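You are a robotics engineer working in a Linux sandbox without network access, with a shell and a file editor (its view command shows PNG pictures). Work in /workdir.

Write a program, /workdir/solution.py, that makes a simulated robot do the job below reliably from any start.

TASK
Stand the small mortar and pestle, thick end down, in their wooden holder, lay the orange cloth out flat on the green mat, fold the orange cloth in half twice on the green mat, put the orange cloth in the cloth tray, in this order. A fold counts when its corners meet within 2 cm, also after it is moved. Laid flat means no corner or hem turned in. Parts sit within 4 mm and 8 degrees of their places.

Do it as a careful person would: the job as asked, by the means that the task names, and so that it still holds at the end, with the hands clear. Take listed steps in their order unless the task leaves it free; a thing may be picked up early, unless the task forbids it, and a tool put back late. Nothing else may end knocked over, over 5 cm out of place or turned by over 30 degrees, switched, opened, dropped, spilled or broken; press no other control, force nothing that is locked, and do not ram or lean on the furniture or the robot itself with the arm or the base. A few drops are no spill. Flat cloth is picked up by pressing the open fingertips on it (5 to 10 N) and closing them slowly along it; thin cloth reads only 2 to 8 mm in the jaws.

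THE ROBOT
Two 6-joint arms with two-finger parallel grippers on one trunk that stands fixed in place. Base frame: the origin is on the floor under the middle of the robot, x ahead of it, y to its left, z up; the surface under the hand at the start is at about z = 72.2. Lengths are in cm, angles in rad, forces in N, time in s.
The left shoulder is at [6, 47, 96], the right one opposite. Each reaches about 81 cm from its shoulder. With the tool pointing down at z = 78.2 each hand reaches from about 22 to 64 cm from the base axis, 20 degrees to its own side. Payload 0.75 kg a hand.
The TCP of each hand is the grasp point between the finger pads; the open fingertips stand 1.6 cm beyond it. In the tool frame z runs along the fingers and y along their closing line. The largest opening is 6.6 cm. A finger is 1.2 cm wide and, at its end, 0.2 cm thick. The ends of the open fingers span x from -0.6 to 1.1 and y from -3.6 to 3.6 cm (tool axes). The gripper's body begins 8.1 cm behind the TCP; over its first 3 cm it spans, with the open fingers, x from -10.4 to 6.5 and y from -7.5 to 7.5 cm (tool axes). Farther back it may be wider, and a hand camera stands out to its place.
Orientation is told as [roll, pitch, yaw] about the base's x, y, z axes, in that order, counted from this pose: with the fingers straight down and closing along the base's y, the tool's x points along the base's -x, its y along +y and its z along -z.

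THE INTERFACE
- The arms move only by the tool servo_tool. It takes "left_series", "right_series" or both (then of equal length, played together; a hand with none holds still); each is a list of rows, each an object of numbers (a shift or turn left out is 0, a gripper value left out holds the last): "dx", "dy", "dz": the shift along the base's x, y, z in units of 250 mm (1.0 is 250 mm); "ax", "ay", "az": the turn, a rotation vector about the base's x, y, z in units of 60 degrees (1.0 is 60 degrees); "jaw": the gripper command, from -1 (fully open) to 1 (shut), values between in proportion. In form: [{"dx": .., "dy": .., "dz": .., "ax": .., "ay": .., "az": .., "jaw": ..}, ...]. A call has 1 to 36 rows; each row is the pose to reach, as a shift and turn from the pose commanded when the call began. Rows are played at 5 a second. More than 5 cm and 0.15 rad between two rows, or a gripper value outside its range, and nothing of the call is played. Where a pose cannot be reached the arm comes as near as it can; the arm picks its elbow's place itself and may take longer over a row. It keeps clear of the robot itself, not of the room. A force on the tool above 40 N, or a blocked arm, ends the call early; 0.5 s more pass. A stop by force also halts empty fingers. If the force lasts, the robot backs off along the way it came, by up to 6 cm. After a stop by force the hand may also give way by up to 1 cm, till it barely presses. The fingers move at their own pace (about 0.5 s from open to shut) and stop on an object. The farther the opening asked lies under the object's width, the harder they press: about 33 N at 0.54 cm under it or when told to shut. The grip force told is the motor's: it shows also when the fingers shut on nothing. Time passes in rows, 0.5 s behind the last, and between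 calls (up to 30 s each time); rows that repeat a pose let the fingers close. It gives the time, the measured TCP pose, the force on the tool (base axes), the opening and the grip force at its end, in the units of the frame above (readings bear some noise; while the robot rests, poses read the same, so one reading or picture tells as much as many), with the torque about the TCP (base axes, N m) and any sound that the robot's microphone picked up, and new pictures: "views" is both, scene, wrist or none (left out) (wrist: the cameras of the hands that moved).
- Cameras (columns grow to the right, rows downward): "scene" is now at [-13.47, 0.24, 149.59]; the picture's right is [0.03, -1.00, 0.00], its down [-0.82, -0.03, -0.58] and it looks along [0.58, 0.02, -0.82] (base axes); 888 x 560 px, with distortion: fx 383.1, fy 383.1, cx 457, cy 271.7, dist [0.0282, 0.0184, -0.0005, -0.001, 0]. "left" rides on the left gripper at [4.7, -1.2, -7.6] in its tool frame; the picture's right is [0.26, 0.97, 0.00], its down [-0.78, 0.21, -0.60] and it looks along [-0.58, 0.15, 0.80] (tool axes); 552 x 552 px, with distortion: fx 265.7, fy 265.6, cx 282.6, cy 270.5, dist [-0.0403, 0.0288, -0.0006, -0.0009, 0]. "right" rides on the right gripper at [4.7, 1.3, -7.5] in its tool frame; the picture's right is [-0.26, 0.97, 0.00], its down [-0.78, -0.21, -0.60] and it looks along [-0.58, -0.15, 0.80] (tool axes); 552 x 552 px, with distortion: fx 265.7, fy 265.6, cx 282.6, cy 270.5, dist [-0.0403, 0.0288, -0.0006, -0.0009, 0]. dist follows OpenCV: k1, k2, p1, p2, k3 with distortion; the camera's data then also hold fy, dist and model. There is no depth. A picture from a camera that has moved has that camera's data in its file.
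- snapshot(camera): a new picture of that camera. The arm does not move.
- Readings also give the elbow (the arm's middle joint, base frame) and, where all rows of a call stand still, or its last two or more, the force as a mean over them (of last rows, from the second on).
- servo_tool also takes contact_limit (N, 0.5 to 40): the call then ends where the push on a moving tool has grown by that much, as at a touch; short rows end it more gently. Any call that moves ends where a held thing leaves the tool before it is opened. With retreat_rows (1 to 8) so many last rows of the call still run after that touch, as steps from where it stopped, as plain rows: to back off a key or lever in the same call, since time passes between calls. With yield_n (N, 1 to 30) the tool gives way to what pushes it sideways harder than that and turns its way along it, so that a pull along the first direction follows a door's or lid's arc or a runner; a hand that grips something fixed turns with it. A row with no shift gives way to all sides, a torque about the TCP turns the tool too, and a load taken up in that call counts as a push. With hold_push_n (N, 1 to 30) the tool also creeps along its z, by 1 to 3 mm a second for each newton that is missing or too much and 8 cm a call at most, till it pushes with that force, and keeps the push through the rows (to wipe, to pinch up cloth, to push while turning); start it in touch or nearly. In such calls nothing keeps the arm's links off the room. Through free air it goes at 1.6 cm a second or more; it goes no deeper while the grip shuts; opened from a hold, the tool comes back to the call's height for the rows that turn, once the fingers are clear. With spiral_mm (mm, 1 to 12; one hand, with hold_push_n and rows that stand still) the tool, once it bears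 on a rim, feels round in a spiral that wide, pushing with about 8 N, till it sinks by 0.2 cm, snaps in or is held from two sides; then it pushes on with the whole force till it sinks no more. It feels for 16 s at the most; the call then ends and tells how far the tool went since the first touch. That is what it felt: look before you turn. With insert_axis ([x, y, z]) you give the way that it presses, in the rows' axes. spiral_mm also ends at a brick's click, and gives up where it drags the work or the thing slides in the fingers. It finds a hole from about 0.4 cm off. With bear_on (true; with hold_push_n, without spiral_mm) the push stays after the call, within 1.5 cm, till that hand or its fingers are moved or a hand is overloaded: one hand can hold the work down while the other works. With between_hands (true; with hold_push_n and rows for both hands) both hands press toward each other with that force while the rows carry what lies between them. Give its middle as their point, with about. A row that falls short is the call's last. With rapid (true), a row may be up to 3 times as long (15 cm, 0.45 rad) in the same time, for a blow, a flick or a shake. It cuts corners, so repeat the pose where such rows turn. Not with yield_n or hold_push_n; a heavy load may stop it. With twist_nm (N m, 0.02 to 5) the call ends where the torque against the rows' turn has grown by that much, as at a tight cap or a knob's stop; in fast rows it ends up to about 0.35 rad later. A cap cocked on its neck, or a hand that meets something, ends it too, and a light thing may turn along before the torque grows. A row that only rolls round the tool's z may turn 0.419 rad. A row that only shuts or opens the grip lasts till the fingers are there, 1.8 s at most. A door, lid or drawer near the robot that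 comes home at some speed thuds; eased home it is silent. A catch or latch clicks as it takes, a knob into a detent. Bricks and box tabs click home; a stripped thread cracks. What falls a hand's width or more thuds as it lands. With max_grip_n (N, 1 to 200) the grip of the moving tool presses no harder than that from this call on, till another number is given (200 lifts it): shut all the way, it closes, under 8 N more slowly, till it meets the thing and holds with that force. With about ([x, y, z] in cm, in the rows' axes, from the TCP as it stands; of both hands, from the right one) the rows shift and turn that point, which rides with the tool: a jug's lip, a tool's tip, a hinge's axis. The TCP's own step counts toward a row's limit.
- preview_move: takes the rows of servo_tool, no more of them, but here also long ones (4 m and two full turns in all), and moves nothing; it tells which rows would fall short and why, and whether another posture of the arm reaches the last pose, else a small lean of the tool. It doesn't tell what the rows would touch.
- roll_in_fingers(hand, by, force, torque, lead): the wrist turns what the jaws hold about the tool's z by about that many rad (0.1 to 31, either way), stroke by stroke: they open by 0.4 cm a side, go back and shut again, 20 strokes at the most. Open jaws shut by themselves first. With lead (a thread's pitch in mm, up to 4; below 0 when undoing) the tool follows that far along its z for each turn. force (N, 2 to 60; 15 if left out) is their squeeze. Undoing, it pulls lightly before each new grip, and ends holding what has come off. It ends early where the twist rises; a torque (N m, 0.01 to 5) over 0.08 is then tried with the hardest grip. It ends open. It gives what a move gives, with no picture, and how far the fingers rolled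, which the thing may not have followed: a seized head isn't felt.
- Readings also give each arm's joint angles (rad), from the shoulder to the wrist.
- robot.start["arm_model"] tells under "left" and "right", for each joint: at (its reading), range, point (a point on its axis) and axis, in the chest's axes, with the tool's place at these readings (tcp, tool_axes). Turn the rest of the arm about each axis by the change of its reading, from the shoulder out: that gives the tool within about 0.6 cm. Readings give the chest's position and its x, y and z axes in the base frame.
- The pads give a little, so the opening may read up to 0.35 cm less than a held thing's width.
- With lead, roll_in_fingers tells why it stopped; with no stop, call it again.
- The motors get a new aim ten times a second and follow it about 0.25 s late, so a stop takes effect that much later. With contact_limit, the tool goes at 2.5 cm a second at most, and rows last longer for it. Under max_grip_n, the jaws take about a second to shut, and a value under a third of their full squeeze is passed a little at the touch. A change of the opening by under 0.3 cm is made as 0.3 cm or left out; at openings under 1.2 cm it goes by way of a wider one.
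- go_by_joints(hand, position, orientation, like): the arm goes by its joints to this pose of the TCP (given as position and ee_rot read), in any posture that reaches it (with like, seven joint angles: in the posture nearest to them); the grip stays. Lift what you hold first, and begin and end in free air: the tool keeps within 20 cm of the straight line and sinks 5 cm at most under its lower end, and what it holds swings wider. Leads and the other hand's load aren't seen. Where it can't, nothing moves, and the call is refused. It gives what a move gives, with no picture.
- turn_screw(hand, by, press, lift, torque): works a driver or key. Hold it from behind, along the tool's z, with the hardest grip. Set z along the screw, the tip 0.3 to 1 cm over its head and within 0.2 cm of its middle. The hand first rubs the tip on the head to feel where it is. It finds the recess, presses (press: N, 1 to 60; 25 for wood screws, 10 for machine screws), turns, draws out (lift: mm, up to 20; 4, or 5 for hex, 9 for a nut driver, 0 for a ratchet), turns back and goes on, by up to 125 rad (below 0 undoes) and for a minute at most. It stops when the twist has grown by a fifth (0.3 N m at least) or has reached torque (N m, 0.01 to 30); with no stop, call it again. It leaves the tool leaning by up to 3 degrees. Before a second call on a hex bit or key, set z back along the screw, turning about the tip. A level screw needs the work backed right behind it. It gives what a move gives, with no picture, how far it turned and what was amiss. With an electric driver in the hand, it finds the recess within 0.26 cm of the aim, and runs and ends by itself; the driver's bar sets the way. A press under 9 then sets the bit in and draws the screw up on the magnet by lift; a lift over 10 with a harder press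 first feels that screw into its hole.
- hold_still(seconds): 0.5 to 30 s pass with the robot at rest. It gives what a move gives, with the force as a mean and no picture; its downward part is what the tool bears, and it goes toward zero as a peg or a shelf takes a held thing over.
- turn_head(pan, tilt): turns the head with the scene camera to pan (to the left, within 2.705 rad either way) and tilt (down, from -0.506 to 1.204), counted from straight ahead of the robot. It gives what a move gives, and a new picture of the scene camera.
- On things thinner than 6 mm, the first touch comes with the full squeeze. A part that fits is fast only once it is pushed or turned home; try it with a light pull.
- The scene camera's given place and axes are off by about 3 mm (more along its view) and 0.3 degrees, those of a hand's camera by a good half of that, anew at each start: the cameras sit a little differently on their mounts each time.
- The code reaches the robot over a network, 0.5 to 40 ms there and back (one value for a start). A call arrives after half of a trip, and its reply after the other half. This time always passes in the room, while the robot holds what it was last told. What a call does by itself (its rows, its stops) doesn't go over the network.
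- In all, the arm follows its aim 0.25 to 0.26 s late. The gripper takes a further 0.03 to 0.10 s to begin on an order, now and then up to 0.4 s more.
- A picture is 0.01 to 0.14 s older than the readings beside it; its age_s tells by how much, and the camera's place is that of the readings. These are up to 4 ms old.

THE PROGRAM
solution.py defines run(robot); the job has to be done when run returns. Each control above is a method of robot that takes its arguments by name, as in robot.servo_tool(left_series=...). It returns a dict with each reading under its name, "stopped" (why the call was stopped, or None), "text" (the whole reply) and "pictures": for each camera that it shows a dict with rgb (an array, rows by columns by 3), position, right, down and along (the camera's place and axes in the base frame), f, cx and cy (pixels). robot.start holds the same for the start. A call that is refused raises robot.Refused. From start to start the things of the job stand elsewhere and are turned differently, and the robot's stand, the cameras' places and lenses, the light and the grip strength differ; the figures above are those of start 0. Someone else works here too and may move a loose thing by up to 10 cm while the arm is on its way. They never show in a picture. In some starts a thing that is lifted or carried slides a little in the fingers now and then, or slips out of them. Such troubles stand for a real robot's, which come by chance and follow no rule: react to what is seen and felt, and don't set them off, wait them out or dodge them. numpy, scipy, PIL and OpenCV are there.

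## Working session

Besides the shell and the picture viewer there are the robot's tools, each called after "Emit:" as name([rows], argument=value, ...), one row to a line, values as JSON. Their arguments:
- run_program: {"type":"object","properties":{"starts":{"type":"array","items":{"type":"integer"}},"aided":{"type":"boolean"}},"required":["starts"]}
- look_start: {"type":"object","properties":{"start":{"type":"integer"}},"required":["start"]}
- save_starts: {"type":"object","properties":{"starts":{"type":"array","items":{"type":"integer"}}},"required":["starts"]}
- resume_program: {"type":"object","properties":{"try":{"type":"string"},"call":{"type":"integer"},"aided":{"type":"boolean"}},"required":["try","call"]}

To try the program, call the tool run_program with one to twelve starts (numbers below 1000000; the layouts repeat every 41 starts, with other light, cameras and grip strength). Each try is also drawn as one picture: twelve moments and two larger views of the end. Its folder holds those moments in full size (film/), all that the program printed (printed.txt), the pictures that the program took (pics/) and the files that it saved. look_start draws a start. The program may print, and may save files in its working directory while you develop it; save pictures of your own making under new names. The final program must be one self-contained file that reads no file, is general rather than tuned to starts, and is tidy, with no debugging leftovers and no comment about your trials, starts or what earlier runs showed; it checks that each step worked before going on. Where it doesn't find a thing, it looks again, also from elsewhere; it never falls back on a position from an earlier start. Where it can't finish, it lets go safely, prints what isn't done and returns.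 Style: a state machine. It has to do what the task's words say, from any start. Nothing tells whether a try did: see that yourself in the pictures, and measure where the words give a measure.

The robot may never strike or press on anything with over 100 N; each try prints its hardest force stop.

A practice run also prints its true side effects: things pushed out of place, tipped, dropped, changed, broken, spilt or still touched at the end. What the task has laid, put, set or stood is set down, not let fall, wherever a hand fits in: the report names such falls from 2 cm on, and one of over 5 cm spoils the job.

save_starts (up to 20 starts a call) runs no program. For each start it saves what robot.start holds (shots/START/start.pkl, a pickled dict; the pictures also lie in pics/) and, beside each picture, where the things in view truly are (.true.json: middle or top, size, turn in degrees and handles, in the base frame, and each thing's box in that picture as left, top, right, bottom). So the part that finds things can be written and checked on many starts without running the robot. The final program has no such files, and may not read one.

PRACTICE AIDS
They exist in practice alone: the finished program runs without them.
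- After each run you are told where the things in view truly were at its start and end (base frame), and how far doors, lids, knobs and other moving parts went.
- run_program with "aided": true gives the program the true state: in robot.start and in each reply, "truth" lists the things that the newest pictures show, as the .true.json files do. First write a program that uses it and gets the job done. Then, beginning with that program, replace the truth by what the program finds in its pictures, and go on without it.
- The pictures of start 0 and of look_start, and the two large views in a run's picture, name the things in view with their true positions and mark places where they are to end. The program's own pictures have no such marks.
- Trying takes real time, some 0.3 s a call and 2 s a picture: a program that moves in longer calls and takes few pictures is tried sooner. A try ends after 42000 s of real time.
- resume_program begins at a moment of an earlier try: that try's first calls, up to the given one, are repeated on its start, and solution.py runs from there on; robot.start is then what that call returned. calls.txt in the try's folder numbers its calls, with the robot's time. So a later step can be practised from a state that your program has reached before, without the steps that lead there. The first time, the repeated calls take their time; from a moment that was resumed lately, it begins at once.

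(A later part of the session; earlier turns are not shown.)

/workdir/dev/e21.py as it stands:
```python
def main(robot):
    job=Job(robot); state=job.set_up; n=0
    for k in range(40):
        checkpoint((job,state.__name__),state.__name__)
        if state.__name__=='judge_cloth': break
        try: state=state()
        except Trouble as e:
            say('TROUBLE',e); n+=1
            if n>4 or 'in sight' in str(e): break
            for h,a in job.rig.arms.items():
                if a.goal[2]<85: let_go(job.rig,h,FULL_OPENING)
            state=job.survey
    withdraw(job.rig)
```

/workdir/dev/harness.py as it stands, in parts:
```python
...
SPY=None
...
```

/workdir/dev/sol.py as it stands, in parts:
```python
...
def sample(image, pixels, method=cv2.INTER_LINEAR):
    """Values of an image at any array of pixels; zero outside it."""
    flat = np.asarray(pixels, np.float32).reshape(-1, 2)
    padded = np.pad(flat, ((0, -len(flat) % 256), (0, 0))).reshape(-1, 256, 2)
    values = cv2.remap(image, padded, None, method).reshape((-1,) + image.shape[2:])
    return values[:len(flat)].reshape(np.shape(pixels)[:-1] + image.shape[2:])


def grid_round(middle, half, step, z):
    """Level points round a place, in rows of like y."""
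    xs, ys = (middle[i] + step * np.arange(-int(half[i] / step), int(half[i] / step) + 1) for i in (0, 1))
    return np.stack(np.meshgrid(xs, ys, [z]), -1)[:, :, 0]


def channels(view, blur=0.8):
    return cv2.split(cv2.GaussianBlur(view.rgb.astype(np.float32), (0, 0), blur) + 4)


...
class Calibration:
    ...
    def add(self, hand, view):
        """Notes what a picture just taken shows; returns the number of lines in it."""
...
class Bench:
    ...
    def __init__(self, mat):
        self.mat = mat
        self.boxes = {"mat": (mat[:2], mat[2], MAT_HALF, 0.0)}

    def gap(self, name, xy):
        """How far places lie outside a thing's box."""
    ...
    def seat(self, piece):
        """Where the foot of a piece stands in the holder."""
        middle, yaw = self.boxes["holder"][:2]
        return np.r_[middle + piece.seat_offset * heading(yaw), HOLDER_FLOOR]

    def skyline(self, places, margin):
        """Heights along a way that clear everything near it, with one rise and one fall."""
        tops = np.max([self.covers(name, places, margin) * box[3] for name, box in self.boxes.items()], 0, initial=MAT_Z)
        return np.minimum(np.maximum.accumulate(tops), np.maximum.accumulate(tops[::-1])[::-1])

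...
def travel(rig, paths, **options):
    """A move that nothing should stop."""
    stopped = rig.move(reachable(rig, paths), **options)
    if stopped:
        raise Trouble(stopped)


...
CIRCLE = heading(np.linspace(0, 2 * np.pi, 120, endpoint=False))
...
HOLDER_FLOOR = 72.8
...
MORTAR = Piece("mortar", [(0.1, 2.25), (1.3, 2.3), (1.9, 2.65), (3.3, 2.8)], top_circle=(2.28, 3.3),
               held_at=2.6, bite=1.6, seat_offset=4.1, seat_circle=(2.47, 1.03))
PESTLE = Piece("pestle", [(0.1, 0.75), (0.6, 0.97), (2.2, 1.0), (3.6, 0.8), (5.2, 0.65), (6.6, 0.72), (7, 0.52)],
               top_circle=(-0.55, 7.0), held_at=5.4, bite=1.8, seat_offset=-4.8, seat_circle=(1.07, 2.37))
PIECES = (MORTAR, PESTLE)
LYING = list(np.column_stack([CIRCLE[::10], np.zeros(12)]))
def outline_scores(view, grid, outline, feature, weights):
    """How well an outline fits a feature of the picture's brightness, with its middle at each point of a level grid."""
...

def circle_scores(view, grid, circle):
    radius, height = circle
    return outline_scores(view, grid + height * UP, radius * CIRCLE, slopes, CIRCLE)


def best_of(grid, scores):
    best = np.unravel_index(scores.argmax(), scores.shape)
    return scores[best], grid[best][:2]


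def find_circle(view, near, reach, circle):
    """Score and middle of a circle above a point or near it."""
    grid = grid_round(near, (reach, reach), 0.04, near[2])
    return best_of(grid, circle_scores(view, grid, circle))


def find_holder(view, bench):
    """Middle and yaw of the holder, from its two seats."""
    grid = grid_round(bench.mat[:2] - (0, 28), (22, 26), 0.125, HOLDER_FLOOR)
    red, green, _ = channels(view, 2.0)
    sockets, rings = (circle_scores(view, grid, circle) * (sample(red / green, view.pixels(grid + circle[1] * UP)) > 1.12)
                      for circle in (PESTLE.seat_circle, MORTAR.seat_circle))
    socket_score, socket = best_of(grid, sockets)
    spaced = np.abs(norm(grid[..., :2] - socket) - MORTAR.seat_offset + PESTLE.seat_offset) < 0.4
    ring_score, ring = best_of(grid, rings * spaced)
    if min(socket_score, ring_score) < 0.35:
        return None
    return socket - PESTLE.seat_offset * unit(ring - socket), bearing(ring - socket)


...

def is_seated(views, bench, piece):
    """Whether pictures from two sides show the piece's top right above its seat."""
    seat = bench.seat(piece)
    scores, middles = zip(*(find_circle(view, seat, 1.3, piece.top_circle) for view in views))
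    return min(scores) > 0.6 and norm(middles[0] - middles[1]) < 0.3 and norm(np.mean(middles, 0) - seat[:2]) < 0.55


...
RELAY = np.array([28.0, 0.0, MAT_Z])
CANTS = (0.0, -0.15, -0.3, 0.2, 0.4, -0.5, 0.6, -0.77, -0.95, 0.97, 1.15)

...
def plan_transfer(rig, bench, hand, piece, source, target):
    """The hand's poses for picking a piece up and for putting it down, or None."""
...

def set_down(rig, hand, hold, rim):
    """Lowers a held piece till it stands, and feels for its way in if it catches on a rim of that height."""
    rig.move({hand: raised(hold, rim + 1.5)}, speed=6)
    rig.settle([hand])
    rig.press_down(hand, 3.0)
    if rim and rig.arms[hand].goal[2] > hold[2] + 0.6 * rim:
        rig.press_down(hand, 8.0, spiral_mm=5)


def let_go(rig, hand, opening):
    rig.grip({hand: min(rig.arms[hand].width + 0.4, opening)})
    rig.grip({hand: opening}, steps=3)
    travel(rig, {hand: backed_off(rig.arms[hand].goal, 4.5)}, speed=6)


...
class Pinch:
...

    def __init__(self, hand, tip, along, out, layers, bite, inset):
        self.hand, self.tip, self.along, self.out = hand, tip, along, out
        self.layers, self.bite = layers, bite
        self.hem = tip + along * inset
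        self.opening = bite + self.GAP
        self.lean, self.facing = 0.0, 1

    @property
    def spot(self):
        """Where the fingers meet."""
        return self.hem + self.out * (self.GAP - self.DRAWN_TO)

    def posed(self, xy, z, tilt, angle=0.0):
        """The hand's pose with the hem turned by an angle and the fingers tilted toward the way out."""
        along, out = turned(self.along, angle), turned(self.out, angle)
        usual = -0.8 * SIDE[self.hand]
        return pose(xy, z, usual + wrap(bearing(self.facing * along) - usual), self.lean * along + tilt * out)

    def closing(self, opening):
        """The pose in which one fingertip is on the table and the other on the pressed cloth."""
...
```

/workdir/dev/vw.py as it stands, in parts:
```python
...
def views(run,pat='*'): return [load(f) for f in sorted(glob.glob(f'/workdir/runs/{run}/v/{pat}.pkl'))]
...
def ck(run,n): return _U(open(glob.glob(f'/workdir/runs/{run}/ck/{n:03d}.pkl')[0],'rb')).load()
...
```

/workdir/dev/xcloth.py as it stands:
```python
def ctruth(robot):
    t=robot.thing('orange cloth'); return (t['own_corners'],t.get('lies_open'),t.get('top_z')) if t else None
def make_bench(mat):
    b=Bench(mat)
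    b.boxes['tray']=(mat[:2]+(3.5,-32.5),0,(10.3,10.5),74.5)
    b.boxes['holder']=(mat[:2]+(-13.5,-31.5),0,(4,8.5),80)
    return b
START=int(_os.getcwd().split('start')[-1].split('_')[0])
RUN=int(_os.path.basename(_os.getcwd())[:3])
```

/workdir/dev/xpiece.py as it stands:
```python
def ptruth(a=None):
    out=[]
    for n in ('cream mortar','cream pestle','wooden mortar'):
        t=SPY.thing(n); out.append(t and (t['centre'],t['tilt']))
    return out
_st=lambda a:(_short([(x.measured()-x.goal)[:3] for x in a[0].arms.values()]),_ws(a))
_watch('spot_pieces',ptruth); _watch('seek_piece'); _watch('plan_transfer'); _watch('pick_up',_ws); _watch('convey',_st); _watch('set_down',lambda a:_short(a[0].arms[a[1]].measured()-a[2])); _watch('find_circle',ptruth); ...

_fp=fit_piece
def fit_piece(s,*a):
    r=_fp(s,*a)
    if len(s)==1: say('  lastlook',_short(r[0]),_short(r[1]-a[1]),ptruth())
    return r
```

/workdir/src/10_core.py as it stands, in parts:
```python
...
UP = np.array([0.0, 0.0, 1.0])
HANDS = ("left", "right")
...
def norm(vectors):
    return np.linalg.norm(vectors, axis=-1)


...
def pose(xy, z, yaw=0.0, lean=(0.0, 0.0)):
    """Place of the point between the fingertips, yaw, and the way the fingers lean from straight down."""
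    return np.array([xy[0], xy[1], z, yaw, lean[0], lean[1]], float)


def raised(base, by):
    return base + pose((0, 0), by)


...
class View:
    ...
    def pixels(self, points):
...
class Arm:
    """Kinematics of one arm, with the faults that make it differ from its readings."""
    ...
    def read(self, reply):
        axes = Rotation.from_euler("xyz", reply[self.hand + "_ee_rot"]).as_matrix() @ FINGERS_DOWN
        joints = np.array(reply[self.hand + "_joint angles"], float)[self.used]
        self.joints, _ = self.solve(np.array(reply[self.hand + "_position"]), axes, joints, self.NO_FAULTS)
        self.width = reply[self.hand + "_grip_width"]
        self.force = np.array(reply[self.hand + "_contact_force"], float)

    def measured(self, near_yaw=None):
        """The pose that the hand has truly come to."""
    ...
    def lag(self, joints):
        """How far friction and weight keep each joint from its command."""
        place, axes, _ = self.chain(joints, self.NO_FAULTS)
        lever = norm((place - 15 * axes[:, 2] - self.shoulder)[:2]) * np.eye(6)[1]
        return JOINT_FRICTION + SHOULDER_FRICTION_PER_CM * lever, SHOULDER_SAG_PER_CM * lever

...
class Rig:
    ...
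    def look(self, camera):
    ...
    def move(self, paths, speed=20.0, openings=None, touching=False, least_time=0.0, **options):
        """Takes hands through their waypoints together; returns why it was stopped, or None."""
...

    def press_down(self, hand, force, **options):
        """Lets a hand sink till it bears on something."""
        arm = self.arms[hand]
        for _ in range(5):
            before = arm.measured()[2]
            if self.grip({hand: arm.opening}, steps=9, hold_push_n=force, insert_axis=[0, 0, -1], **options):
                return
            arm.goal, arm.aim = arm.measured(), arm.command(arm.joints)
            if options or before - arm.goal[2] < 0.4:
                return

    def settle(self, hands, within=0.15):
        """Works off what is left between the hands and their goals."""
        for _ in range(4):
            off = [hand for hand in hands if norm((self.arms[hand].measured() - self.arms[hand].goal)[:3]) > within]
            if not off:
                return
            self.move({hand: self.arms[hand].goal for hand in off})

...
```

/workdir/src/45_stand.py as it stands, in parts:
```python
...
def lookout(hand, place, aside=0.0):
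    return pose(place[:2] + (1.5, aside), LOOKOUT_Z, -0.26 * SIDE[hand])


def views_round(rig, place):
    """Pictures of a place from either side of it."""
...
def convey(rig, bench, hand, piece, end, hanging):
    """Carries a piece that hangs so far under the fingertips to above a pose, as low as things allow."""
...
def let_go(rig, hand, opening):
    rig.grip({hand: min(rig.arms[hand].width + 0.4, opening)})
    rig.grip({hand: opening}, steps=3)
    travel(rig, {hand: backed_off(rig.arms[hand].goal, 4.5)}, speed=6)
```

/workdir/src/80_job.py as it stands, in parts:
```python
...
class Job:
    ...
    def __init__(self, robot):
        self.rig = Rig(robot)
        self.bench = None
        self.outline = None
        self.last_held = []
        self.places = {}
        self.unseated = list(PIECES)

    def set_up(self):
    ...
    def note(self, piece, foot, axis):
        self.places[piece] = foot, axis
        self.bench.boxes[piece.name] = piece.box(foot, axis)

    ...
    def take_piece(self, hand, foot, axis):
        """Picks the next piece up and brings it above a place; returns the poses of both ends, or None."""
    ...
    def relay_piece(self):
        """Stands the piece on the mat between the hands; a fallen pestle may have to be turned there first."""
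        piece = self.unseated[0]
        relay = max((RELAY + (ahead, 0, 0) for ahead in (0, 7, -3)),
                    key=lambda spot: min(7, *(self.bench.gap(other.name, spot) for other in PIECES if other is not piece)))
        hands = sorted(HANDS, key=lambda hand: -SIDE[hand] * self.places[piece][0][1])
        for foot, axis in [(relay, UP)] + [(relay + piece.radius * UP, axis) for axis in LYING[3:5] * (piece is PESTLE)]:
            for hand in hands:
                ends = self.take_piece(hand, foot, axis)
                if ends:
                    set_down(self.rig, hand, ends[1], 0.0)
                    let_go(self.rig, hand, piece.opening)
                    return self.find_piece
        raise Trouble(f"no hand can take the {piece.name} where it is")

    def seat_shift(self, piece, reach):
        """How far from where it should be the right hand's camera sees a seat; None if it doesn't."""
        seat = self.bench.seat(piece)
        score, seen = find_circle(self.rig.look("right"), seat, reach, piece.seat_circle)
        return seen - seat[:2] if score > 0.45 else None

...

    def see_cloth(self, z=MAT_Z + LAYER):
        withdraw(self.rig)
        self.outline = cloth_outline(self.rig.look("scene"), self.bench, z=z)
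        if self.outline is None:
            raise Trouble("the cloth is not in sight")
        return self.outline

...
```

```bash
cd /workdir; dev/lg '053*' "STOP|TROUB|set_down|lastlook|TEXT [^e]|Error" 190
```

```text
== 053_start0
[47 t=53 r=62] lastlook 0.98 [-0.01, 0.09, 0.0] [[32.1, 36.3, 73.7], 0, [24.6, 53.8, 75.5], 0, [28.0, -23.5, 73.7], 0]
[59 t=70 r=79] set_down left [28.09, -0.02, 73.2, -0.26, 0.0, 0.0] 0.0 -> None [0.35, -0.65, 1.21, 0.0, 0.02, -0.03]
[75 t=90 r=97] lastlook 1.0 [0.02, -0.0, 0.0] [[28.5, -0.9, 73.9], 0, [24.6, 53.8, 75.5], 0, [28.0, -23.5, 73.7], 0]
[86 t=107 r=117] set_down right [28.17, -19.27, 73.81, 0.26, 0.0, 0.0] 1.03 -> None [0.04, 0.05, 0.28, -0.0, 0.0, 0.0]
[101 t=122 r=134] lastlook 0.52 [0.02, 0.05, 0.0] [[28.0, -19.3, 74.5], 0, [24.6, 53.8, 75.5], 0, [28.0, -23.6, 73.7], 0]
[111 t=138 r=149] set_down left [27.99, 0.0, 75.82, -0.26, 0.0, 0.0] 0.0 -> None [0.23, -0.52, 1.29, 0.0, 0.02, -0.02]
[128 t=159 r=168] lastlook 0.79 [0.03, 0.0, 0.0] [[28.0, -19.3, 74.5], 0, [28.4, -0.4, 75.7], 0, [28.0, -23.6, 73.7], 0]
[143 t=198 r=213] TEXT the right tool went since the first touch: [0.74, 0.2, -0.02]
[143 t=198 r=213] set_down right [28.16, -28.4, 76.36, 0.26, 0.0, 0.0] 2.37 -> None [1.2, 0.51, -0.02, 0.01, 0.01, 0.01]
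[150 t=205 r=221] TROUBLE the pestle does not sit in the holder
[163 t=216 r=235] lastlook 0.9 [0.1, 0.05, 0.0] [[28.8, -19.0, 74.5], 0, [29.2, -27.9, 76.3], 0, [29.0, -23.2, 73.7], 0]
[171 t=231 r=250] set_down right [27.94, -0.02, 75.79, 0.26, 0.0, 0.0] 0.0 -> None [0.18, 0.23, -0.17, -0.0, 0.0, 0.01]
[185 t=245 r=263] lastlook 0.8 [0.02, -0.04, 0.0] [[28.8, -18.9, 74.5], 0, [28.2, 0.2, 75.7], 0, [29.0, -23.2, 73.7], 0]
[198 t=268 r=286] set_down right [29.3, -28.02, 76.28, 0.26, 0.0, 0.0] 2.37 -> None [-0.03, -0.09, 0.02, 0.0, -0.0, 0.01]
== 053_start10
[50 t=57 r=63] lastlook 0.95 [0.07, 0.0, 0.0] [[25.7, 35.1, 73.7], 0, [45.6, 34.0, 75.5], 0, [28.0, -23.5, 73.7], 0]
[62 t=74 r=81] set_down left [28.01, -0.0, 73.13, -0.26, 0.0, 0.0] 0.0 -> None [0.35, -0.54, 1.25, 0.0, 0.01, -0.03]
[77 t=93 r=99] lastlook 1.0 [-0.02, -0.06, 0.0] [[28.3, -0.5, 73.9], 0, [45.6, 34.0, 75.5], 0, [28.0, -23.5, 73.7], 0]
[89 t=111 r=119] set_down right [28.47, -19.32, 73.71, 0.26, 0.0, 0.0] 1.03 -> None [-0.0, 0.03, 0.35, 0.0, 0.0, 0.01]
[104 t=128 r=136] lastlook 0.67 [-0.08, -0.04, 0.0] [[27.9, -19.3, 74.5], 0, [45.6, 34.0, 75.5], 0, [28.0, -23.5, 73.7], 0]
[113 t=144 r=153] set_down left [28.01, -0.0, 75.86, -0.26, 0.0, 0.0] 0.0 -> None [0.08, -0.18, -0.01, 0.0, 0.0, -0.0]
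[128 t=164 r=170] lastlook 0.77 [-0.05, -0.02, 0.0] [[27.9, -19.3, 74.5], 0, [27.7, -0.2, 75.7], 0, [28.0, -23.5, 73.7], 0]
[140 t=201 r=211] TEXT the right tool went since the first touch: [0.27, 0.64, -0.06]
[140 t=201 r=211] set_down right [28.38, -28.53, 76.47, 0.26, 0.0, 0.0] 2.37 -> None [0.64, 0.88, -0.2, 0.01, 0.0, 0.01]
[147 t=210 r=219] TROUBLE the pestle does not sit in the holder
[163 t=226 r=239] lastlook 0.85 [0.3, 0.15, 0.0] [[28.1, -18.7, 74.5], 0, [28.6, -27.6, 76.3], 0, [28.4, -22.9, 73.7], 0]
[174 t=241 r=254] set_down right [28.1, 0.03, 75.82, 0.26, 0.0, 0.0] 0.0 -> None [0.23, 0.23, 1.09, 0.0, 0.01, 0.02]
[183 t=251 r=263] TROUBLE the holder is not where it was
[198 t=267 r=281] lastlook 0.77 [-0.01, -0.03, 0.0] [[28.1, -18.7, 74.5], 0, [27.8, 0.8, 75.7], 0, [28.3, -22.9, 73.7], 0]
[213 t=305 r=323] TEXT the right tool went since the first touch: [-0.68, 0.47, -0.12]
[213 t=305 r=323] set_down right [28.99, -27.85, 76.26, 0.26, 0.0, 0.0] 2.37 -> None [-0.3, 0.7, -0.18, -0.01, 0.0, 0.01]
[220 t=314 r=331] TROUBLE the pestle does not sit in the holder
[235 t=328 r=348] lastlook 0.87 [0.08, -0.09, 0.0] [[27.6, -18.1, 74.5], 0, [28.3, -27.0, 76.3], 0, [28.0, -22.3, 73.7], 0]
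[243 t=342 r=361] set_down right [28.04, 0.01, 75.73, 0.26, 0.0, 0.0] 0.0 -> None [0.09, 0.05, -0.11, -0.0, 0.0, -0.0]
[257 t=355 r=374] lastlook 0.79 [0.02, 0.03, 0.0] [[27.6, -18.1, 74.5], 0, [27.7, 0.1, 75.7], 0, [28.0, -22.4, 73.7], 0]
[271 t=376 r=394] set_down right [28.07, 0.0, 75.8, 0.26, 0.0, 0.0] 0.0 -> None [-0.09, 0.02, 0.02, -0.01, -0.0, -0.0]
[271 t=376 r=394] TROUBLE the holder is not where it was
[289 t=398 r=416] lastlook 0.78 [-0.09, -0.07, 0.0] [[27.6, -18.1, 74.5], 0, [27.4, 0.1, 75.7], 0, [28.0, -22.4, 73.7], 0]
[300 t=426 r=447] STOPPED stopped in row 9 right hand: it sank and bears again, or is held from two sides; the commanded pose is now the measured one
[300 t=426 r=447] TEXT the right tool went since the first touch: [-0.85, -0.1, -0.53]
[300 t=426 r=447] set_down right [28.72, -27.28, 76.46, 0.26, 0.0, 0.0] 2.37 -> None [-0.21, 0.57, 1.88, -0.0, 0.02, 0.02]
[307 t=434 r=455] TROUBLE the pestle does not sit in the holder
== 053_start2
[50 t=55 r=62] lastlook 0.99 [0.01, 0.01, 0.0] [[27.3, 23.6, 73.7], 0, [28.9, 34.0, 75.5], 0, [23.0, -38.5, 73.7], 0]
[60 t=77 r=93] set_down left [27.92, 0.02, 73.14, -0.26, 0.0, 0.0] 0.0 -> None [0.05, -0.26, -0.14, 0.0, 0.0, -0.0]
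[76 t=99 r=113] lastlook 0.0 [0.0, 0.0, 0.0] [[27.3, 7.4, 73.9], 0, [28.9, 34.0, 75.5], 0, [23.0, -38.5, 73.7], 0]
[76 t=99 r=113] TROUBLE the mortar is not where it was
[98 t=127 r=143] lastlook 1.0 [0.02, 0.01, 0.0] [[27.3, 7.4, 73.9], 0, [28.9, 34.0, 75.5], 0, [23.0, -38.5, 73.7], 0]
[107 t=140 r=156] set_down left [27.9, 0.03, 73.21, -0.26, 0.0, 0.0] 0.0 -> None [0.24, -0.68, 1.13, 0.0, 0.01, -0.03]
[121 t=160 r=174] lastlook 1.0 [-0.02, 0.0, 0.0] [[28.9, -1.0, 73.9], 0, [28.9, 34.0, 75.5], 0, [23.0, -38.5, 73.7], 0]
[136 t=185 r=201] STOPPED stopped in row 9 right hand: it sank and bears again, or is held from two sides; the commanded pose is now the measured one
[136 t=185 r=201] TEXT the right tool went since the first touch: [0.0, 0.07, -0.7]
[136 t=185 r=201] set_down right [23.13, -34.13, 74.0, 0.26, -0.14, -0.04] 1.03 -> None [0.34, 0.18, 0.41, -0.0, 0.01, 0.0]
[152 t=201 r=218] lastlook 0.64 [-0.13, 0.04, 0.0] [[23.5, -34.0, 75.0], 14, [28.9, 34.0, 75.5], 0, [23.5, -38.2, 73.7], 0]
[162 t=217 r=238] set_down left [27.9, 0.03, 75.73, -0.26, 0.0, 0.0] 0.0 -> None [0.17, -0.45, 1.18, 0.0, 0.01, -0.03]
[175 t=238 r=257] TROUBLE no hand can take the pestle where it is
[186 t=252 r=274] TROUBLE no hand can take the pestle where it is
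[197 t=266 r=291] TROUBLE no hand can take the pestle where it is
[208 t=280 r=307] TROUBLE no hand can take the pestle where it is
== 053_start5
[42 t=48 r=56] lastlook 0.97 [-0.08, 0.1, 0.0] [[25.4, 21.0, 73.7], 0, [25.1, 28.3, 75.5], 0, [23.0, -38.5, 73.7], 0]
[51 t=62 r=72] set_down left [27.95, 0.01, 73.19, -0.26, 0.0, 0.0] 0.0 -> None [0.25, -0.58, 1.18, -0.0, 0.02, -0.03]
[66 t=82 r=91] lastlook 0.0 [0.0, 0.0, 0.0] [[23.4, -7.6, 73.9], 0, [25.1, 28.3, 75.5], 0, [23.0, -38.5, 73.7], 0]
[66 t=82 r=91] TROUBLE the mortar is not where it was
[88 t=107 r=118] lastlook 1.0 [0.04, 0.05, 0.0] [[23.4, -7.6, 73.9], 0, [25.1, 28.3, 75.5], 0, [23.0, -38.5, 73.7], 0]
[100 t=129 r=143] set_down right [23.47, -34.31, 74.06, 0.26, -0.14, -0.04] 1.03 -> None [-0.01, -0.07, 0.44, -0.0, -0.0, 0.0]
[107 t=136 r=151] TROUBLE the mortar does not sit in the holder
[115 t=142 r=158] TROUBLE the holder is not in sight
```

```bash
cd /workdir; sed -n '54,60p;82,87p;136,143p' runs/053_start0/trace.txt | cut -c1-120; echo; sed -n '54,60p;130,136p' runs/053_start2/trace.txt | cut -c1-120; echo; sed -n '53,57p;76,79p;97,100p;121,123p' runs/052_start9/trace.txt | cut -c1-120; grep -A3 -E "^\[(136|143) " runs/053_start2/log.txt | grep -E "circle|seated" | cut -c1-200;  grep -E "circle|holder " runs/053_start10/log.txt | cut -c1-220 | tail -14; grep spot_p runs/053_start2/log.txt | tail -1 | cut -c1-250
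```

```text
54 servo_tool 64.8 | l [28.72, 0.16, 76.64] F[-4.7, 11.1, 1.2] w5.35 
55 servo_tool 65.8 | l [28.41, 0.25, 75.97] F[0.7, -1.4, 2.2] w5.35 
56 servo_tool 66.5 | l [28.31, 0.25, 75.91] F[1.4, -3.7, -5.8] w5.35 
57 servo_tool 67.2 | l [28.18, 0.42, 75.93] F[1.1, -2.0, -7.3] w5.35 
58 servo_tool 67.9 | l [28.42, 0.2, 76.19] F[0.6, -1.0, -6.5] w5.35 
59 servo_tool 70.2 | l [28.77, -0.42, 75.97] F[-3.6, 7.2, 2.7] w5.35 
60 servo_tool 71.5 | l [28.79, -0.52, 75.95] F[-0.6, -0.1, 1.7] w5.74 
82 snapshot None right
83 servo_tool 99.9 | r [28.39, -19.26, 78.12] F[0.7, 1.0, 1.9] w5.07 
84 servo_tool 102.2 | r [28.4, -19.27, 77.02] F[1.0, 2.2, 2.0] w5.07 
85 servo_tool 104.5 | r [28.43, -19.24, 75.86] F[1.5, 0.8, 4.1] w5.07 
86 servo_tool 106.8 | r [28.42, -19.27, 75.75] F[1.2, 1.1, 6.7] w5.07 
87 servo_tool 108.1 | r [28.39, -19.29, 75.75] F[-1.4, -2.0, 3.8] w5.49 
136 servo_tool 170.2 | r [28.06, -28.22, 83.94] F[6.0, 5.3, -3.8] w1.4 
137 snapshot None right
138 servo_tool 171.3 | r [28.41, -28.32, 82.18] F[0.5, 1.4, 2.8] w1.4 
139 servo_tool 172.1 | r [28.22, -28.47, 81.79] F[-5.8, -4.6, -0.1] w1.4 
140 servo_tool 174.4 | r [28.39, -28.36, 80.94] F[-2.7, -2.7, 2.4] w1.4 
141 servo_tool 176.7 | r [28.59, -28.27, 80.05] F[-1.1, -1.1, 6.3] w1.4 
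142 servo_tool 179.0 | r [28.59, -28.27, 80.04] F[-0.1, -1.2, 4.8] w1.4 
143 servo_tool 197.7 | r [29.54, -27.93, 77.94] F[2.2, 5.2, 11.9] w1.4 

54 servo_tool 59.9 | l [27.36, 22.96, 74.52] F[4.1, -5.0, -8.0] w6.61 
55 servo_tool 66.7 | l [27.28, 23.26, 74.51] F[2.6, -2.7, -1.7] w5.22 
56 servo_tool 67.4 | l [27.28, 23.26, 74.51] F[2.1, -2.1, -1.4] w5.22 
57 servo_tool 71.4 | l [28.27, -0.5, 76.69] F[-5.3, 11.3, 1.9] w5.22 
58 servo_tool 72.4 | l [28.0, -0.99, 76.26] F[-5.3, 11.2, 2.8] w5.22 
59 servo_tool 74.7 | l [28.1, -1.16, 74.66] F[-3.5, 7.3, 8.1] w5.22 
60 servo_tool 77.0 | l [28.11, -1.18, 74.66] F[-2.6, 5.6, 6.1] w5.22 
130 servo_tool 171.9 | r [23.48, -34.41, 78.25] F[0.0, 0.7, 3.7] w5.51 
131 servo_tool 172.7 | r [23.59, -34.32, 78.08] F[-4.0, -3.5, 1.3] w5.51 
132 servo_tool 175.0 | r [23.62, -34.25, 77.65] F[-2.1, -1.5, 2.9] w5.51 
133 servo_tool 177.4 | r [23.84, -34.15, 77.18] F[-0.4, -0.7, 3.6] w5.51 
134 servo_tool 179.7 | r [23.81, -34.16, 76.71] F[-1.3, -1.8, 8.1] w5.51 
135 servo_tool 182.1 | r [23.82, -34.15, 76.69] F[-1.3, -0.7, 7.8] w5.51 
136 servo_tool 185.3 | r [23.84, -34.08, 75.99] F[-0.1, 1.9, 3.0] w5.51 

53 servo_tool 65.2 | l [28.14, 0.91, 76.61] F[-5.2, 11.8, 1.7] w5.41 
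54 servo_tool 65.9 | l [27.99, 0.81, 76.83] F[-1.6, 3.1, -5.7] w5.41 
55 servo_tool 66.7 | l [27.95, 0.78, 76.85] F[7.5, -15.4, -6.4] w5.41 
56 servo_tool 67.4 | l [28.08, 0.76, 77.01] F[4.6, -10.2, -8.0] w5.41 
57 servo_tool 69.7 | l [28.2, 0.73, 75.96] F[0.5, 0.8, 2.9] w5.41 
76 servo_tool 95.1 | r [28.58, -19.71, 80.41] F[5.8, 7.3, -6.4] w5.41 
77 servo_tool 95.9 | r [28.47, -19.88, 80.33] F[2.1, 2.5, 0.8] w5.41 
78 servo_tool 99.0 | r [28.42, -19.92, 76.22] F[-2.2, -1.6, 0.3] w5.41 
79 servo_tool 100.2 | r [28.64, -19.68, 76.2] F[-1.0, -0.5, 4.1] w5.41 
97 servo_tool 124.3 | l [27.91, 1.05, 79.4] F[-5.8, 11.7, 0.7] w1.26 
98 servo_tool 125.1 | l [27.88, 0.74, 79.72] F[-1.2, 2.1, -5.4] w1.26 
99 servo_tool 126.1 | l [27.86, 0.76, 79.64] F[-1.2, 2.6, -0.7] w1.26 
100 servo_tool 127.1 | l [27.88, 0.73, 79.52] F[2.3, -5.3, -2.1] w1.26 
121 servo_tool 154.8 | r [28.3, -28.6, 83.4] F[6.4, 5.1, -3.4] w1.26 
122 servo_tool 158.1 | r [28.39, -28.71, 78.79] F[4.2, 2.5, 2.7] w1.26 
123 servo_tool 159.3 | r [28.32, -28.78, 78.79] F[2.1, 2.1, 3.8] w1.26 
[143 t=193 r=209]   find_circle  [23.29, -34.08, 72.8] 1.3 [2.28, 3.3] -> [0.86, [23.41, -34.04]] [([23.5, -34.0, 75.0], 14), ([28.9, 34.0, 75.5], 0), ([23.5, -38.2, 73.7], 0)]
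[143 t=193 r=209]   find_circle  [23.29, -34.08, 72.8] 1.3 [2.28, 3.3] -> [0.83, [23.45, -33.84]] [([23.5, -34.0, 75.0], 14), ([28.9, 34.0, 75.5], 0), ([23.5, -38.2, 73.7], 0)]
[143 t=193 r=209]   is_seated ['', '']  mortar -> True 
[193 t=263 r=277]   find_circle  [29.09, -27.89, 72.8] 2.0 [1.07, 2.37] -> [0.99, [29.01, -27.85]] [([28.1, -18.7, 74.5], 0), ([27.8, 0.8, 75.7], 0), ([28.3, -22.9, 73.7], 0)]
[207 t=278 r=291]   find_circle  [29.01, -27.85, 72.8] 0.5 [1.07, 2.37] -> [0.65, [28.85, -27.85]] [([28.1, -18.7, 74.5], 0), ([28.4, -27.4, 82.3], 1), ([28.3, -22.9, 73.7], 0)]
[220 t=314 r=331]   find_circle  [29.01, -27.85, 72.8] 1.3 [-0.55, 7.0] -> [0.93, [28.85, -27.09]] [([27.6, -18.1, 74.5], 0), ([28.3, -27.0, 76.3], 0), ([28.0, -22.3, 73.7], 0)]
[220 t=314 r=331]   find_circle  [29.01, -27.85, 72.8] 1.3 [-0.55, 7.0] -> [0.94, [28.73, -27.13]] [([27.6, -18.1, 74.5], 0), ([28.3, -27.0, 76.3], 0), ([28.0, -22.3, 73.7], 0)]
[222 t=316 r=334]   find_holder   -> None [([27.6, -18.1, 74.5], 0), ([28.3, -27.0, 76.3], 0), ([28.0, -22.3, 73.7], 0)]
[224 t=318 r=336]   find_holder   -> [[26.13, -20.45], -1.35] [([27.6, -18.1, 74.5], 0), ([28.3, -27.0, 76.3], 0), ([28.0, -22.3, 73.7], 0)]
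[252 t=352 r=371]   find_circle  [25.09, -15.76, 72.8] 2.0 [1.07, 2.37] -> [0.47, [26.13, -15.28]] [([27.6, -18.1, 74.5], 0), ([27.7, 0.1, 75.7], 0), ([28.0, -22.4, 73.7], 0)]
[267 t=367 r=384]   find_circle  [26.13, -15.28, 72.8] 0.5 [1.07, 2.37] -> [0.16, [25.65, -15.56]] [([27.6, -18.1, 74.5], 0), ([25.8, -15.2, 82.0], 2), ([28.0, -22.4, 73.7], 0)]
[271 t=376 r=394] TROUBLE the holder is not where it was
[276 t=385 r=401]   find_holder   -> [[29.33, -22.61], 1.47] [([27.6, -18.1, 74.5], 0), ([27.4, 0.1, 75.7], 0), ([28.0, -22.4, 73.7], 0)]
[284 t=394 r=412]   find_circle  [28.84, -27.39, 72.8] 2.0 [1.07, 2.37] -> [0.99, [28.76, -27.27]] [([27.6, -18.1, 74.5], 0), ([27.4, 0.1, 75.7], 0), ([28.0, -22.4, 73.7], 0)]
[295 t=407 r=424]   find_circle  [28.76, -27.27, 72.8] 0.5 [1.07, 2.37] -> [0.65, [28.68, -27.31]] [([27.6, -18.1, 74.5], 0), ([28.0, -26.9, 82.1], 0), ([28.0, -22.4, 73.7], 0)]
[307 t=434 r=455]   find_circle  [28.76, -27.27, 72.8] 1.3 [-0.55, 7.0] -> [0.49, [28.36, -26.11]] [([27.8, -17.6, 74.5], 0), ([27.5, -27.1, 77.7], 27), ([28.2, -21.8, 73.7], 0)]
[307 t=434 r=455]   find_circle  [28.76, -27.27, 72.8] 1.3 [-0.55, 7.0] -> [0.66, [28.6, -27.83]] [([27.8, -17.6, 74.5], 0), ([27.5, -27.1, 77.7], 27), ([28.2, -21.8, 73.7], 0)]
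[207 t=276 r=304]   spot_pieces ['', '']  [33.12, 0.25] -> {'pestle': [[29.65, -0.24, 73.2], [0.99, 0.14, 0.0]]} [([23.5, -34.0, 75.0], 14), ([33.3, 0.0, 73.1], 94), None]
```

```bash
cd /workdir; python3 - <<'E'
p='src/10_core.py'; s=open(p).read()
a=s.index('    def press_down'); b=s.index('    def settle(')
s=s[:a]+s[b:]
open(p,'w').write(s)

p='src/45_stand.py'; s=open(p).read()
a=s.index('def set_down'); b=s.index('def let_go')
s=s[:a]+'''def set_down(rig, hand, hold, rim):
    """Lowers a held piece past a rim of that height till it stands; returns how far the hand stayed above the pose."""
    arm = rig.arms[hand]
    rig.move({hand: raised(hold, rim + 2.1)}, speed=6)
    rig.settle([hand], 0.2 if rim else 0.6)
    rig.move({hand: raised(hold, rim + 1.5)}, touching=True)
    unloaded = max(arm.force[2], 0.0)
    for height in np.arange(rim + 1.15, -0.8, -0.35):
        if rig.move({hand: raised(hold, height)}, touching=True) or arm.force[2] > unloaded + (9 if rim else 4):
            break
    return arm.measured()[2] - hold[2]


'''+s[b:]
s=s.replace("0.97, 1.15)","0.97, 1.15, 1.57, -1.57, 1.95, -1.2)")
open(p,'w').write(s)

p='src/40_pieces.py'; s=open(p).read()
s=s.replace("held_at=2.6, bite=1.6","held_at=2.6, bite=1.25")
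a=s.index('def circle_scores'); b=s.index('def best_of')
s=s[:a]+'''def circle_scores(view, grid, circle, slope=(0.0, 0.0)):
    radius, height = circle
    sight = grid.mean((0, 1)) + height * UP - view.place
    outline = CIRCLE - np.outer(CIRCLE @ slope, sight[:2] / sight[2] + np.divide(slope, 2))
    return outline_scores(view, grid + height * UP, radius * outline, slopes, CIRCLE)


'''+s[b:]
a=s.index('def find_circle'); b=s.index('    socket_score, socket')
s=s[:a]+'''def find_circle(view, near, reach, circle, slope=(0.0, 0.0)):
    """Score and middle of a circle above a point or near it."""
    grid = grid_round(near, (reach, reach), 0.04, near[2])
    return best_of(grid, circle_scores(view, grid, circle, slope))


def find_holder(view, bench):
    """Middle and yaw of the holder, from its empty socket and from its ring or the mortar in it."""
    grid = grid_round(bench.mat[:2] - (0, 28), (22, 26), 0.125, HOLDER_FLOOR)
    red, green, _ = channels(view, 2.0)
    sockets, rings = (circle_scores(view, grid, circle) * (sample(red / green, view.pixels(grid + circle[1] * UP)) > 1.12)
                      for circle in (PESTLE.seat_circle, MORTAR.seat_circle))
    rings = np.maximum(rings, circle_scores(view, grid, MORTAR.top_circle) * (MORTAR in bench.seated))
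'''+s[b:]
a=s.index('def is_seated')
s=s[:a]+'''def seated_at(views, bench, piece):
    """Where pictures from two sides show the piece level and as deep as its seat lets it go; None if they don't."""
    def fits(slope):
        return zip(*(find_circle(view, bench.seat(piece), 1.4, piece.top_circle, slope) for view in views))

    scores, middles = fits((0.0, 0.0))
    tilted = piece is MORTAR and any(sum(next(fits(0.25 * way))) > sum(scores) for way in CIRCLE[::15])
    if tilted or min(scores) < 0.65 or norm(middles[0] - middles[1]) > 0.3:
        return None
    return np.mean(middles, 0)


'''
open(p,'w').write(s)
p='src/30_bench.py'; s=open(p).read()
s=s.replace('''MAT_HALF, 0.0)}
''','''MAT_HALF, 0.0)}
        self.seated = set()
''')
s=s.replace('''    def skyline(''','''    def seat_seen(self, piece, xy):
        middle, *rest = self.boxes["holder"]
        self.boxes["holder"] = (middle + xy - self.seat(piece)[:2], *rest)

    def skyline(''')
open(p,'w').write(s)
E
cat src/*.py > dev/sol.py; cd dev; cat > z3.py <<'E'
from vw import *
import re
for d in sorted(glob.glob('/workdir/runs/053*')):
    r=d.split('/')[-1]
    for l in open(d+'/log.txt'):
        if 'is_seated' in l and 'mortar' in l:
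            n=int(l[1:].split()[0]); job,_=ck(r,int(os.path.basename([f for f in sorted(glob.glob(d+'/ck/*')) if int(f[-7:-4])<n][-1])[:3])); b=job.bench
            vs=[views(r,'%03d*'%k)[0] for k in (n-2,n)]
            print(r,[find_circle(v,b.seat(MORTAR),1.4,MORTAR.top_circle)[1]-b.seat(MORTAR)[:2] for v in vs],np.array([sum(find_circle(v,b.seat(MORTAR),1.4,MORTAR.top_circle,s)[0] for v in vs) for s in [(0,0),*(0.25*CIRCLE[::15])]]))
job,_=ck('053_start2',208) if 0 else (job,0)
rig,b=job.rig,job.bench; rig.allows=lambda *a:True
for n in ('mortar','pestle'): b.boxes.pop(n,None)
import time
for xy in ((28,0),(33,4),(26,20),(25,40),(26,-15),(30,-32)):
    row=[]; t=time.time()
    for ax in LYING:
        src=(np.r_[xy,73.2]-3.5*ax,ax); o=''
        for h in HANDS:
            e=plan_transfer(rig,b,h,PESTLE,src,(RELAY,UP))
            o+=h[0].upper() if e else h[0] if plan_transfer(rig,b,h,PESTLE,src,(RELAY+UP,LYING[4])) else '-'
        row.append(o)
    print(xy,*row,round(time.time()-t,1))
E
python3 z3.py
```

```text
053_start0 [array([-0.04, -0.16]), array([-0.04, -0.04])] [1.86 1.74 1.63 1.6  1.65 1.6  1.6  1.49 1.64]
053_start10 [array([-0.04, -0.08]), array([-0.08, -0.16])] [1.88 1.78 1.7  1.67 1.58 1.7  1.67 1.66 1.72]
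053_start2 [array([0.12, 0.04]), array([0.16, 0.24])] [1.69 1.81 1.64 1.56 1.44 1.5  1.45 1.58 1.66]
053_start5 [array([-0.12, -0.16]), array([-0.2 ,  0.24])] [1.66 1.74 1.58 1.39 1.38 1.47 1.49 1.54 1.69]
(28, 0) LR Lr Lr Lr -r -r -r -- -- -R -R -R 1.3
(33, 4) Lr Lr Lr Lr -r Lr LR LR L- -R -R -r 1.2
(26, 20) L- L- L- L- -- -- -- -- -- LR L- L- 1.2
(25, 40) L- L- L- -- -- -- -- -- -- -- L- L- 1.3
(26, -15) -R -R LR LR -r -r -r -- -- -R -R -R 1.1
(30, -32) -R -R -R -R -R -r -- -- -r -R -R -R 1.2
```

```bash
cd /workdir; python3 - <<'E'
import re
p='src/45_stand.py'; s=open(p).read()
s=re.sub(r"CANTS = .*\n","CANTS = sorted(0.15 * np.arange(-15, 16), key=abs)\n",s)
open(p,'w').write(s)
p='src/80_job.py'; s=open(p).read()
s=s.replace("LYING[3:5] * (piece is PESTLE)","[LYING[0], LYING[-2]] * (piece is PESTLE)")
a=s.index('    def seat_shift'); b=s.index('    def see_cloth')
s=s[:a]+'''    def see_seat(self, piece, reach):
        """Where the right hand's camera sees a seat, or None if it isn't near where it should be."""
        score, seen = find_circle(self.rig.look("right"), self.bench.seat(piece), reach, piece.seat_circle)
        return seen if score > 0.3 + 0.2 * reach else None

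    def seat_piece(self):
        rig, bench, piece = self.rig, self.bench, self.unseated[0]
        travel(rig, {"right": lookout("right", bench.seat(piece))})
        seen = self.see_seat(piece, 2.0)
        if seen is None:
            return self.survey
        bench.seat_seen(piece, seen)
        source = self.places[piece]
        ends = self.take_piece("right", bench.seat(piece), UP)
        if not ends:
            return self.relay_piece
        pick, put = ends
        rim = piece.seat_circle[1]
        in_place = PESTLE in bench.seated or self.see_seat(PESTLE, 0.5) is not None
        if in_place and set_down(rig, "right", put, rim) < max(rim - 0.5, 1.7):
            let_go(rig, "right", piece.opening)
            return self.check_seat
        convey(rig, bench, "right", piece, pick, pick[2] - source[0][2])
        set_down(rig, "right", pick, 0.0)
        let_go(rig, "right", piece.opening)
        self.note(piece, *source)
        return self.find_piece

    def check_seat(self):
        piece = self.unseated[0]
        seen = seated_at(views_round(self.rig, self.bench.seat(piece)), self.bench, piece)
        if seen is not None:
            self.bench.seat_seen(piece, seen)
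            self.bench.seated.add(piece)
        return self.find_piece

'''+s[b:]
s=s.replace('''        self.unseated = list(PIECES)
''','''
    @property
    def unseated(self):
        return [piece for piece in PIECES if piece not in self.bench.seated]
''')
open(p,'w').write(s)
p='dev/xpiece.py'; s=open(p).read()
s=s.replace("is_seated","seated_at")
s+='''
_an=Arm.anchor
def _an2(self,wanted):
    if SPY:
        with open('anchor.txt','a') as f: _bi.print(SPY.n,int(self.hand=='right'),*self.drift.round(3),*(wanted-self.joints).round(5),*self.lag(self.joints)[0].round(5),*self.joints.round(5),file=f)
    _an(self,wanted)
Arm.anchor=_an2
'''
open(p,'w').write(s)
E
dev/build.sh dev/xcloth.py dev/xjob.py dev/xpiece.py dev/e21.py
```

```text
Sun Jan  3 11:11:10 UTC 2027
```

Emit:
run_program(starts=[1,2,3,4,5,10], aided=true)

```text
start 1: the program ran to its end; ended at 219 s after 196 calls; force stops 0; side effects: none; picture: runs/054_start1/film.png
truly, at the start (base frame, cm): small cream mortar middle [27.0, 35.4, 73.7], turned -101.0 degrees; small cream pestle middle [26.9, 50.8, 75.5], turned -38.0 degrees; orange cloth middle [40.0, 44.3, 74.1], its own corners [[47.2, 44.2, 72.1], [41.4, 35.3, 72.1], [36.5, 46.5, 77.0], [36.4, 57.1, 72.3]], 20% lying open; green mat top [36.5, 8.0, 72.2], turned -90.0 degrees; cloth tray top [40.0, -24.5, 72.4], turned -90.0 degrees; wooden mortar holder middle [23.0, -23.5, 73.7], turned -90.0 degrees; cloth tray middle [40.0, -24.5, 73.2], turned -90.0 degrees
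truly, at the end (base frame, cm): small cream mortar middle [23.0, -19.3, 74.5], turned -102.0 degrees; small cream pestle middle [22.9, -28.3, 76.3], turned -41.0 degrees; orange cloth middle [40.0, 44.3, 74.1], its own corners [[47.2, 44.2, 72.1], [41.4, 35.3, 72.1], [36.5, 46.5, 77.0], [36.4, 57.1, 72.3]], 20% lying open; green mat top [36.5, 8.0, 72.2], turned -90.0 degrees; cloth tray top [40.0, -24.5, 72.4], turned -90.0 degrees; wooden mortar holder middle [22.9, -23.6, 73.7], turned -90.0 degrees; cloth tray middle [40.0, -24.5, 73.2], turned -90.0 degrees

start 2: the program ran to its end; ended at 244 s after 206 calls; force stops 0; side effects: none; picture: runs/054_start2/film.png
truly, at the start (base frame, cm): small cream mortar middle [27.3, 23.6, 73.7], turned -104.0 degrees; small cream pestle middle [28.9, 34.0, 75.5], turned -71.0 degrees; orange cloth middle [34.4, 29.0, 74.3], its own corners [[40.5, 27.0, 72.3], [33.2, 20.1, 72.1], [30.8, 25.4, 75.9], [38.0, 41.0, 72.2]], 20% lying open; green mat top [36.5, -7.0, 72.2], turned -90.0 degrees; cloth tray top [40.0, -39.5, 72.4], turned -90.0 degrees; wooden mortar holder middle [23.0, -38.5, 73.7], turned -90.0 degrees
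truly, at the end (base frame, cm): small cream mortar middle [23.1, -34.4, 74.5], turned -117.0 degrees; small cream pestle middle [22.9, -43.5, 76.3], turned -85.0 degrees; orange cloth middle [34.4, 29.0, 74.3], its own corners [[40.5, 27.0, 72.3], [33.2, 20.1, 72.1], [30.8, 25.4, 75.9], [38.0, 41.0, 72.2]], 20% lying open; green mat top [36.5, -7.0, 72.2], turned -90.0 degrees; cloth tray top [40.0, -39.5, 72.4], turned -90.0 degrees; wooden mortar holder middle [23.0, -38.6, 73.7], turned -90.0 degrees; cloth tray middle [40.0, -39.5, 73.2], turned -90.0 degrees

start 3: the program ran to its end; ended at 189 s after 167 calls; force stops 0; side effects: none; picture: runs/054_start3/film.png
truly, at the start (base frame, cm): small cream mortar middle [28.4, 29.6, 73.7], turned -89.0 degrees; small cream pestle middle [23.9, 39.4, 75.5], turned 176.0 degrees; orange cloth middle [39.2, 35.7, 73.8], its own corners [[44.5, 31.4, 72.1], [35.0, 28.9, 72.1], [39.9, 28.5, 78.1], [44.3, 47.7, 72.1]], 26% lying open; green mat top [36.5, 3.0, 72.2], turned -90.0 degrees; cloth tray top [40.0, -29.5, 72.4], turned -90.0 degrees; wooden mortar holder middle [23.0, -28.5, 73.7], turned -90.0 degrees; cloth tray middle [40.0, -29.5, 73.2], turned -90.0 degrees
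truly, at the end (base frame, cm): small cream mortar middle [22.9, -24.2, 74.5], turned -91.0 degrees; small cream pestle middle [23.0, -33.2, 76.3], turned 176.0 degrees; orange cloth middle [39.2, 35.7, 73.8], its own corners [[44.5, 31.4, 72.1], [35.0, 28.9, 72.1], [39.9, 28.5, 78.1], [44.3, 47.7, 72.1]], 26% lying open; green mat top [36.5, 3.0, 72.2], turned -90.0 degrees; cloth tray top [40.0, -29.5, 72.4], turned -90.0 degrees; wooden mortar holder middle [22.9, -28.4, 73.7], turned -90.0 degrees; cloth tray middle [40.0, -29.5, 73.2], turned -90.0 degrees

start 4: the program ran to its end; ended at 196 s after 173 calls; force stops 0; side effects: none; picture: runs/054_start4/film.png
truly, at the start (base frame, cm): small cream mortar middle [26.1, 21.5, 73.7], turned -74.0 degrees; small cream pestle middle [25.9, 34.0, 75.5], turned -40.0 degrees; orange cloth middle [39.8, 30.0, 74.7], its own corners [[46.4, 27.0, 72.1], [39.9, 20.6, 72.2], [38.6, 25.5, 78.8], [38.2, 43.9, 72.1]], 18% lying open; green mat top [36.5, -7.0, 72.2], turned -90.0 degrees; cloth tray top [40.0, -39.5, 72.4], turned -90.0 degrees; cloth tray middle [40.0, -39.5, 73.2], turned -90.0 degrees; leaflet middle [71.1, -4.0, 85.3], turned 90.0 degrees; wooden mortar holder middle [23.0, -38.5, 73.7], turned -90.0 degrees; slotted cover middle [86.0, 26.5, 73.7], turned 180.0 degrees
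truly, at the end (base frame, cm): small cream mortar middle [22.9, -34.5, 74.5], turned -74.0 degrees; small cream pestle middle [22.8, -43.5, 76.3], turned -39.0 degrees; orange cloth middle [39.8, 30.0, 74.7], its own corners [[46.4, 27.0, 72.1], [39.9, 20.6, 72.2], [38.6, 25.5, 78.8], [38.2, 43.9, 72.1]], 18% lying open; green mat top [36.5, -7.0, 72.2], turned -90.0 degrees; cloth tray top [40.0, -39.5, 72.4], turned -90.0 degrees; wooden mortar holder middle [22.9, -38.6, 73.7], turned -90.0 degrees; cloth tray middle [40.0, -39.5, 73.2], turned -90.0 degrees

start 5: the program ran to its end; ended at 187 s after 166 calls; force stops 0; side effects: none; picture: runs/054_start5/film.png
truly, at the start (base frame, cm): small cream mortar middle [25.4, 21.0, 73.7], turned -96.0 degrees; small cream pestle middle [25.1, 28.3, 75.5], turned -97.0 degrees; orange cloth middle [40.5, 25.7, 73.9], its own corners [[45.3, 21.0, 72.3], [36.0, 20.7, 72.1], [41.4, 18.0, 77.3], [47.0, 36.7, 72.1]], 27% lying open; green mat top [36.5, -7.0, 72.2], turned -90.0 degrees; cloth tray top [40.0, -39.5, 72.4], turned -90.0 degrees
truly, at the end (base frame, cm): small cream mortar middle [22.9, -34.6, 74.5], turned -94.0 degrees; small cream pestle middle [22.9, -43.5, 76.3], turned -95.0 degrees; orange cloth middle [40.5, 25.7, 73.9], its own corners [[45.3, 21.0, 72.3], [36.0, 20.7, 72.1], [41.4, 18.0, 77.3], [47.0, 36.7, 72.1]], 27% lying open; green mat top [36.5, -7.0, 72.2], turned -90.0 degrees; cloth tray top [40.0, -39.5, 72.4], turned -90.0 degrees; wooden mortar holder middle [22.9, -38.7, 73.7], turned -90.0 degrees; cloth tray middle [40.0, -39.5, 73.2], turned -90.0 degrees

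start 10: the program ran to its end; ended at 191 s after 166 calls; force stops 0; side effects: none; picture: runs/054_start10/film.png
truly, at the start (base frame, cm): small cream mortar middle [25.7, 35.1, 73.7], turned -73.0 degrees; small cream pestle middle [45.6, 34.0, 75.5], turned -92.0 degrees; orange cloth middle [40.1, 44.7, 74.1], its own corners [[46.8, 42.3, 72.5], [38.5, 37.4, 72.1], [37.8, 44.1, 79.0], [44.4, 56.1, 72.1]], 22% lying open; green mat top [41.5, 8.0, 72.2], turned -90.0 degrees; cloth tray top [45.0, -24.5, 72.4], turned -90.0 degrees; wooden mortar holder middle [28.0, -23.5, 73.7], turned -90.0 degrees; cloth tray middle [45.0, -24.5, 73.2], turned -90.0 degrees
truly, at the end (base frame, cm): small cream mortar middle [28.2, -19.2, 74.5], turned -73.0 degrees; small cream pestle middle [28.0, -28.2, 76.3], turned -91.0 degrees; orange cloth middle [40.1, 44.7, 74.1], its own corners [[46.8, 42.3, 72.5], [38.5, 37.4, 72.1], [37.8, 44.1, 79.0], [44.4, 56.1, 72.1]], 22% lying open; green mat top [41.5, 8.0, 72.2], turned -90.0 degrees; cloth tray top [45.0, -24.5, 72.4], turned -90.0 degrees; wooden mortar holder middle [28.1, -23.4, 73.7], turned -91.0 degrees; cloth tray middle [45.0, -24.5, 73.2], turned -90.0 degrees
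```

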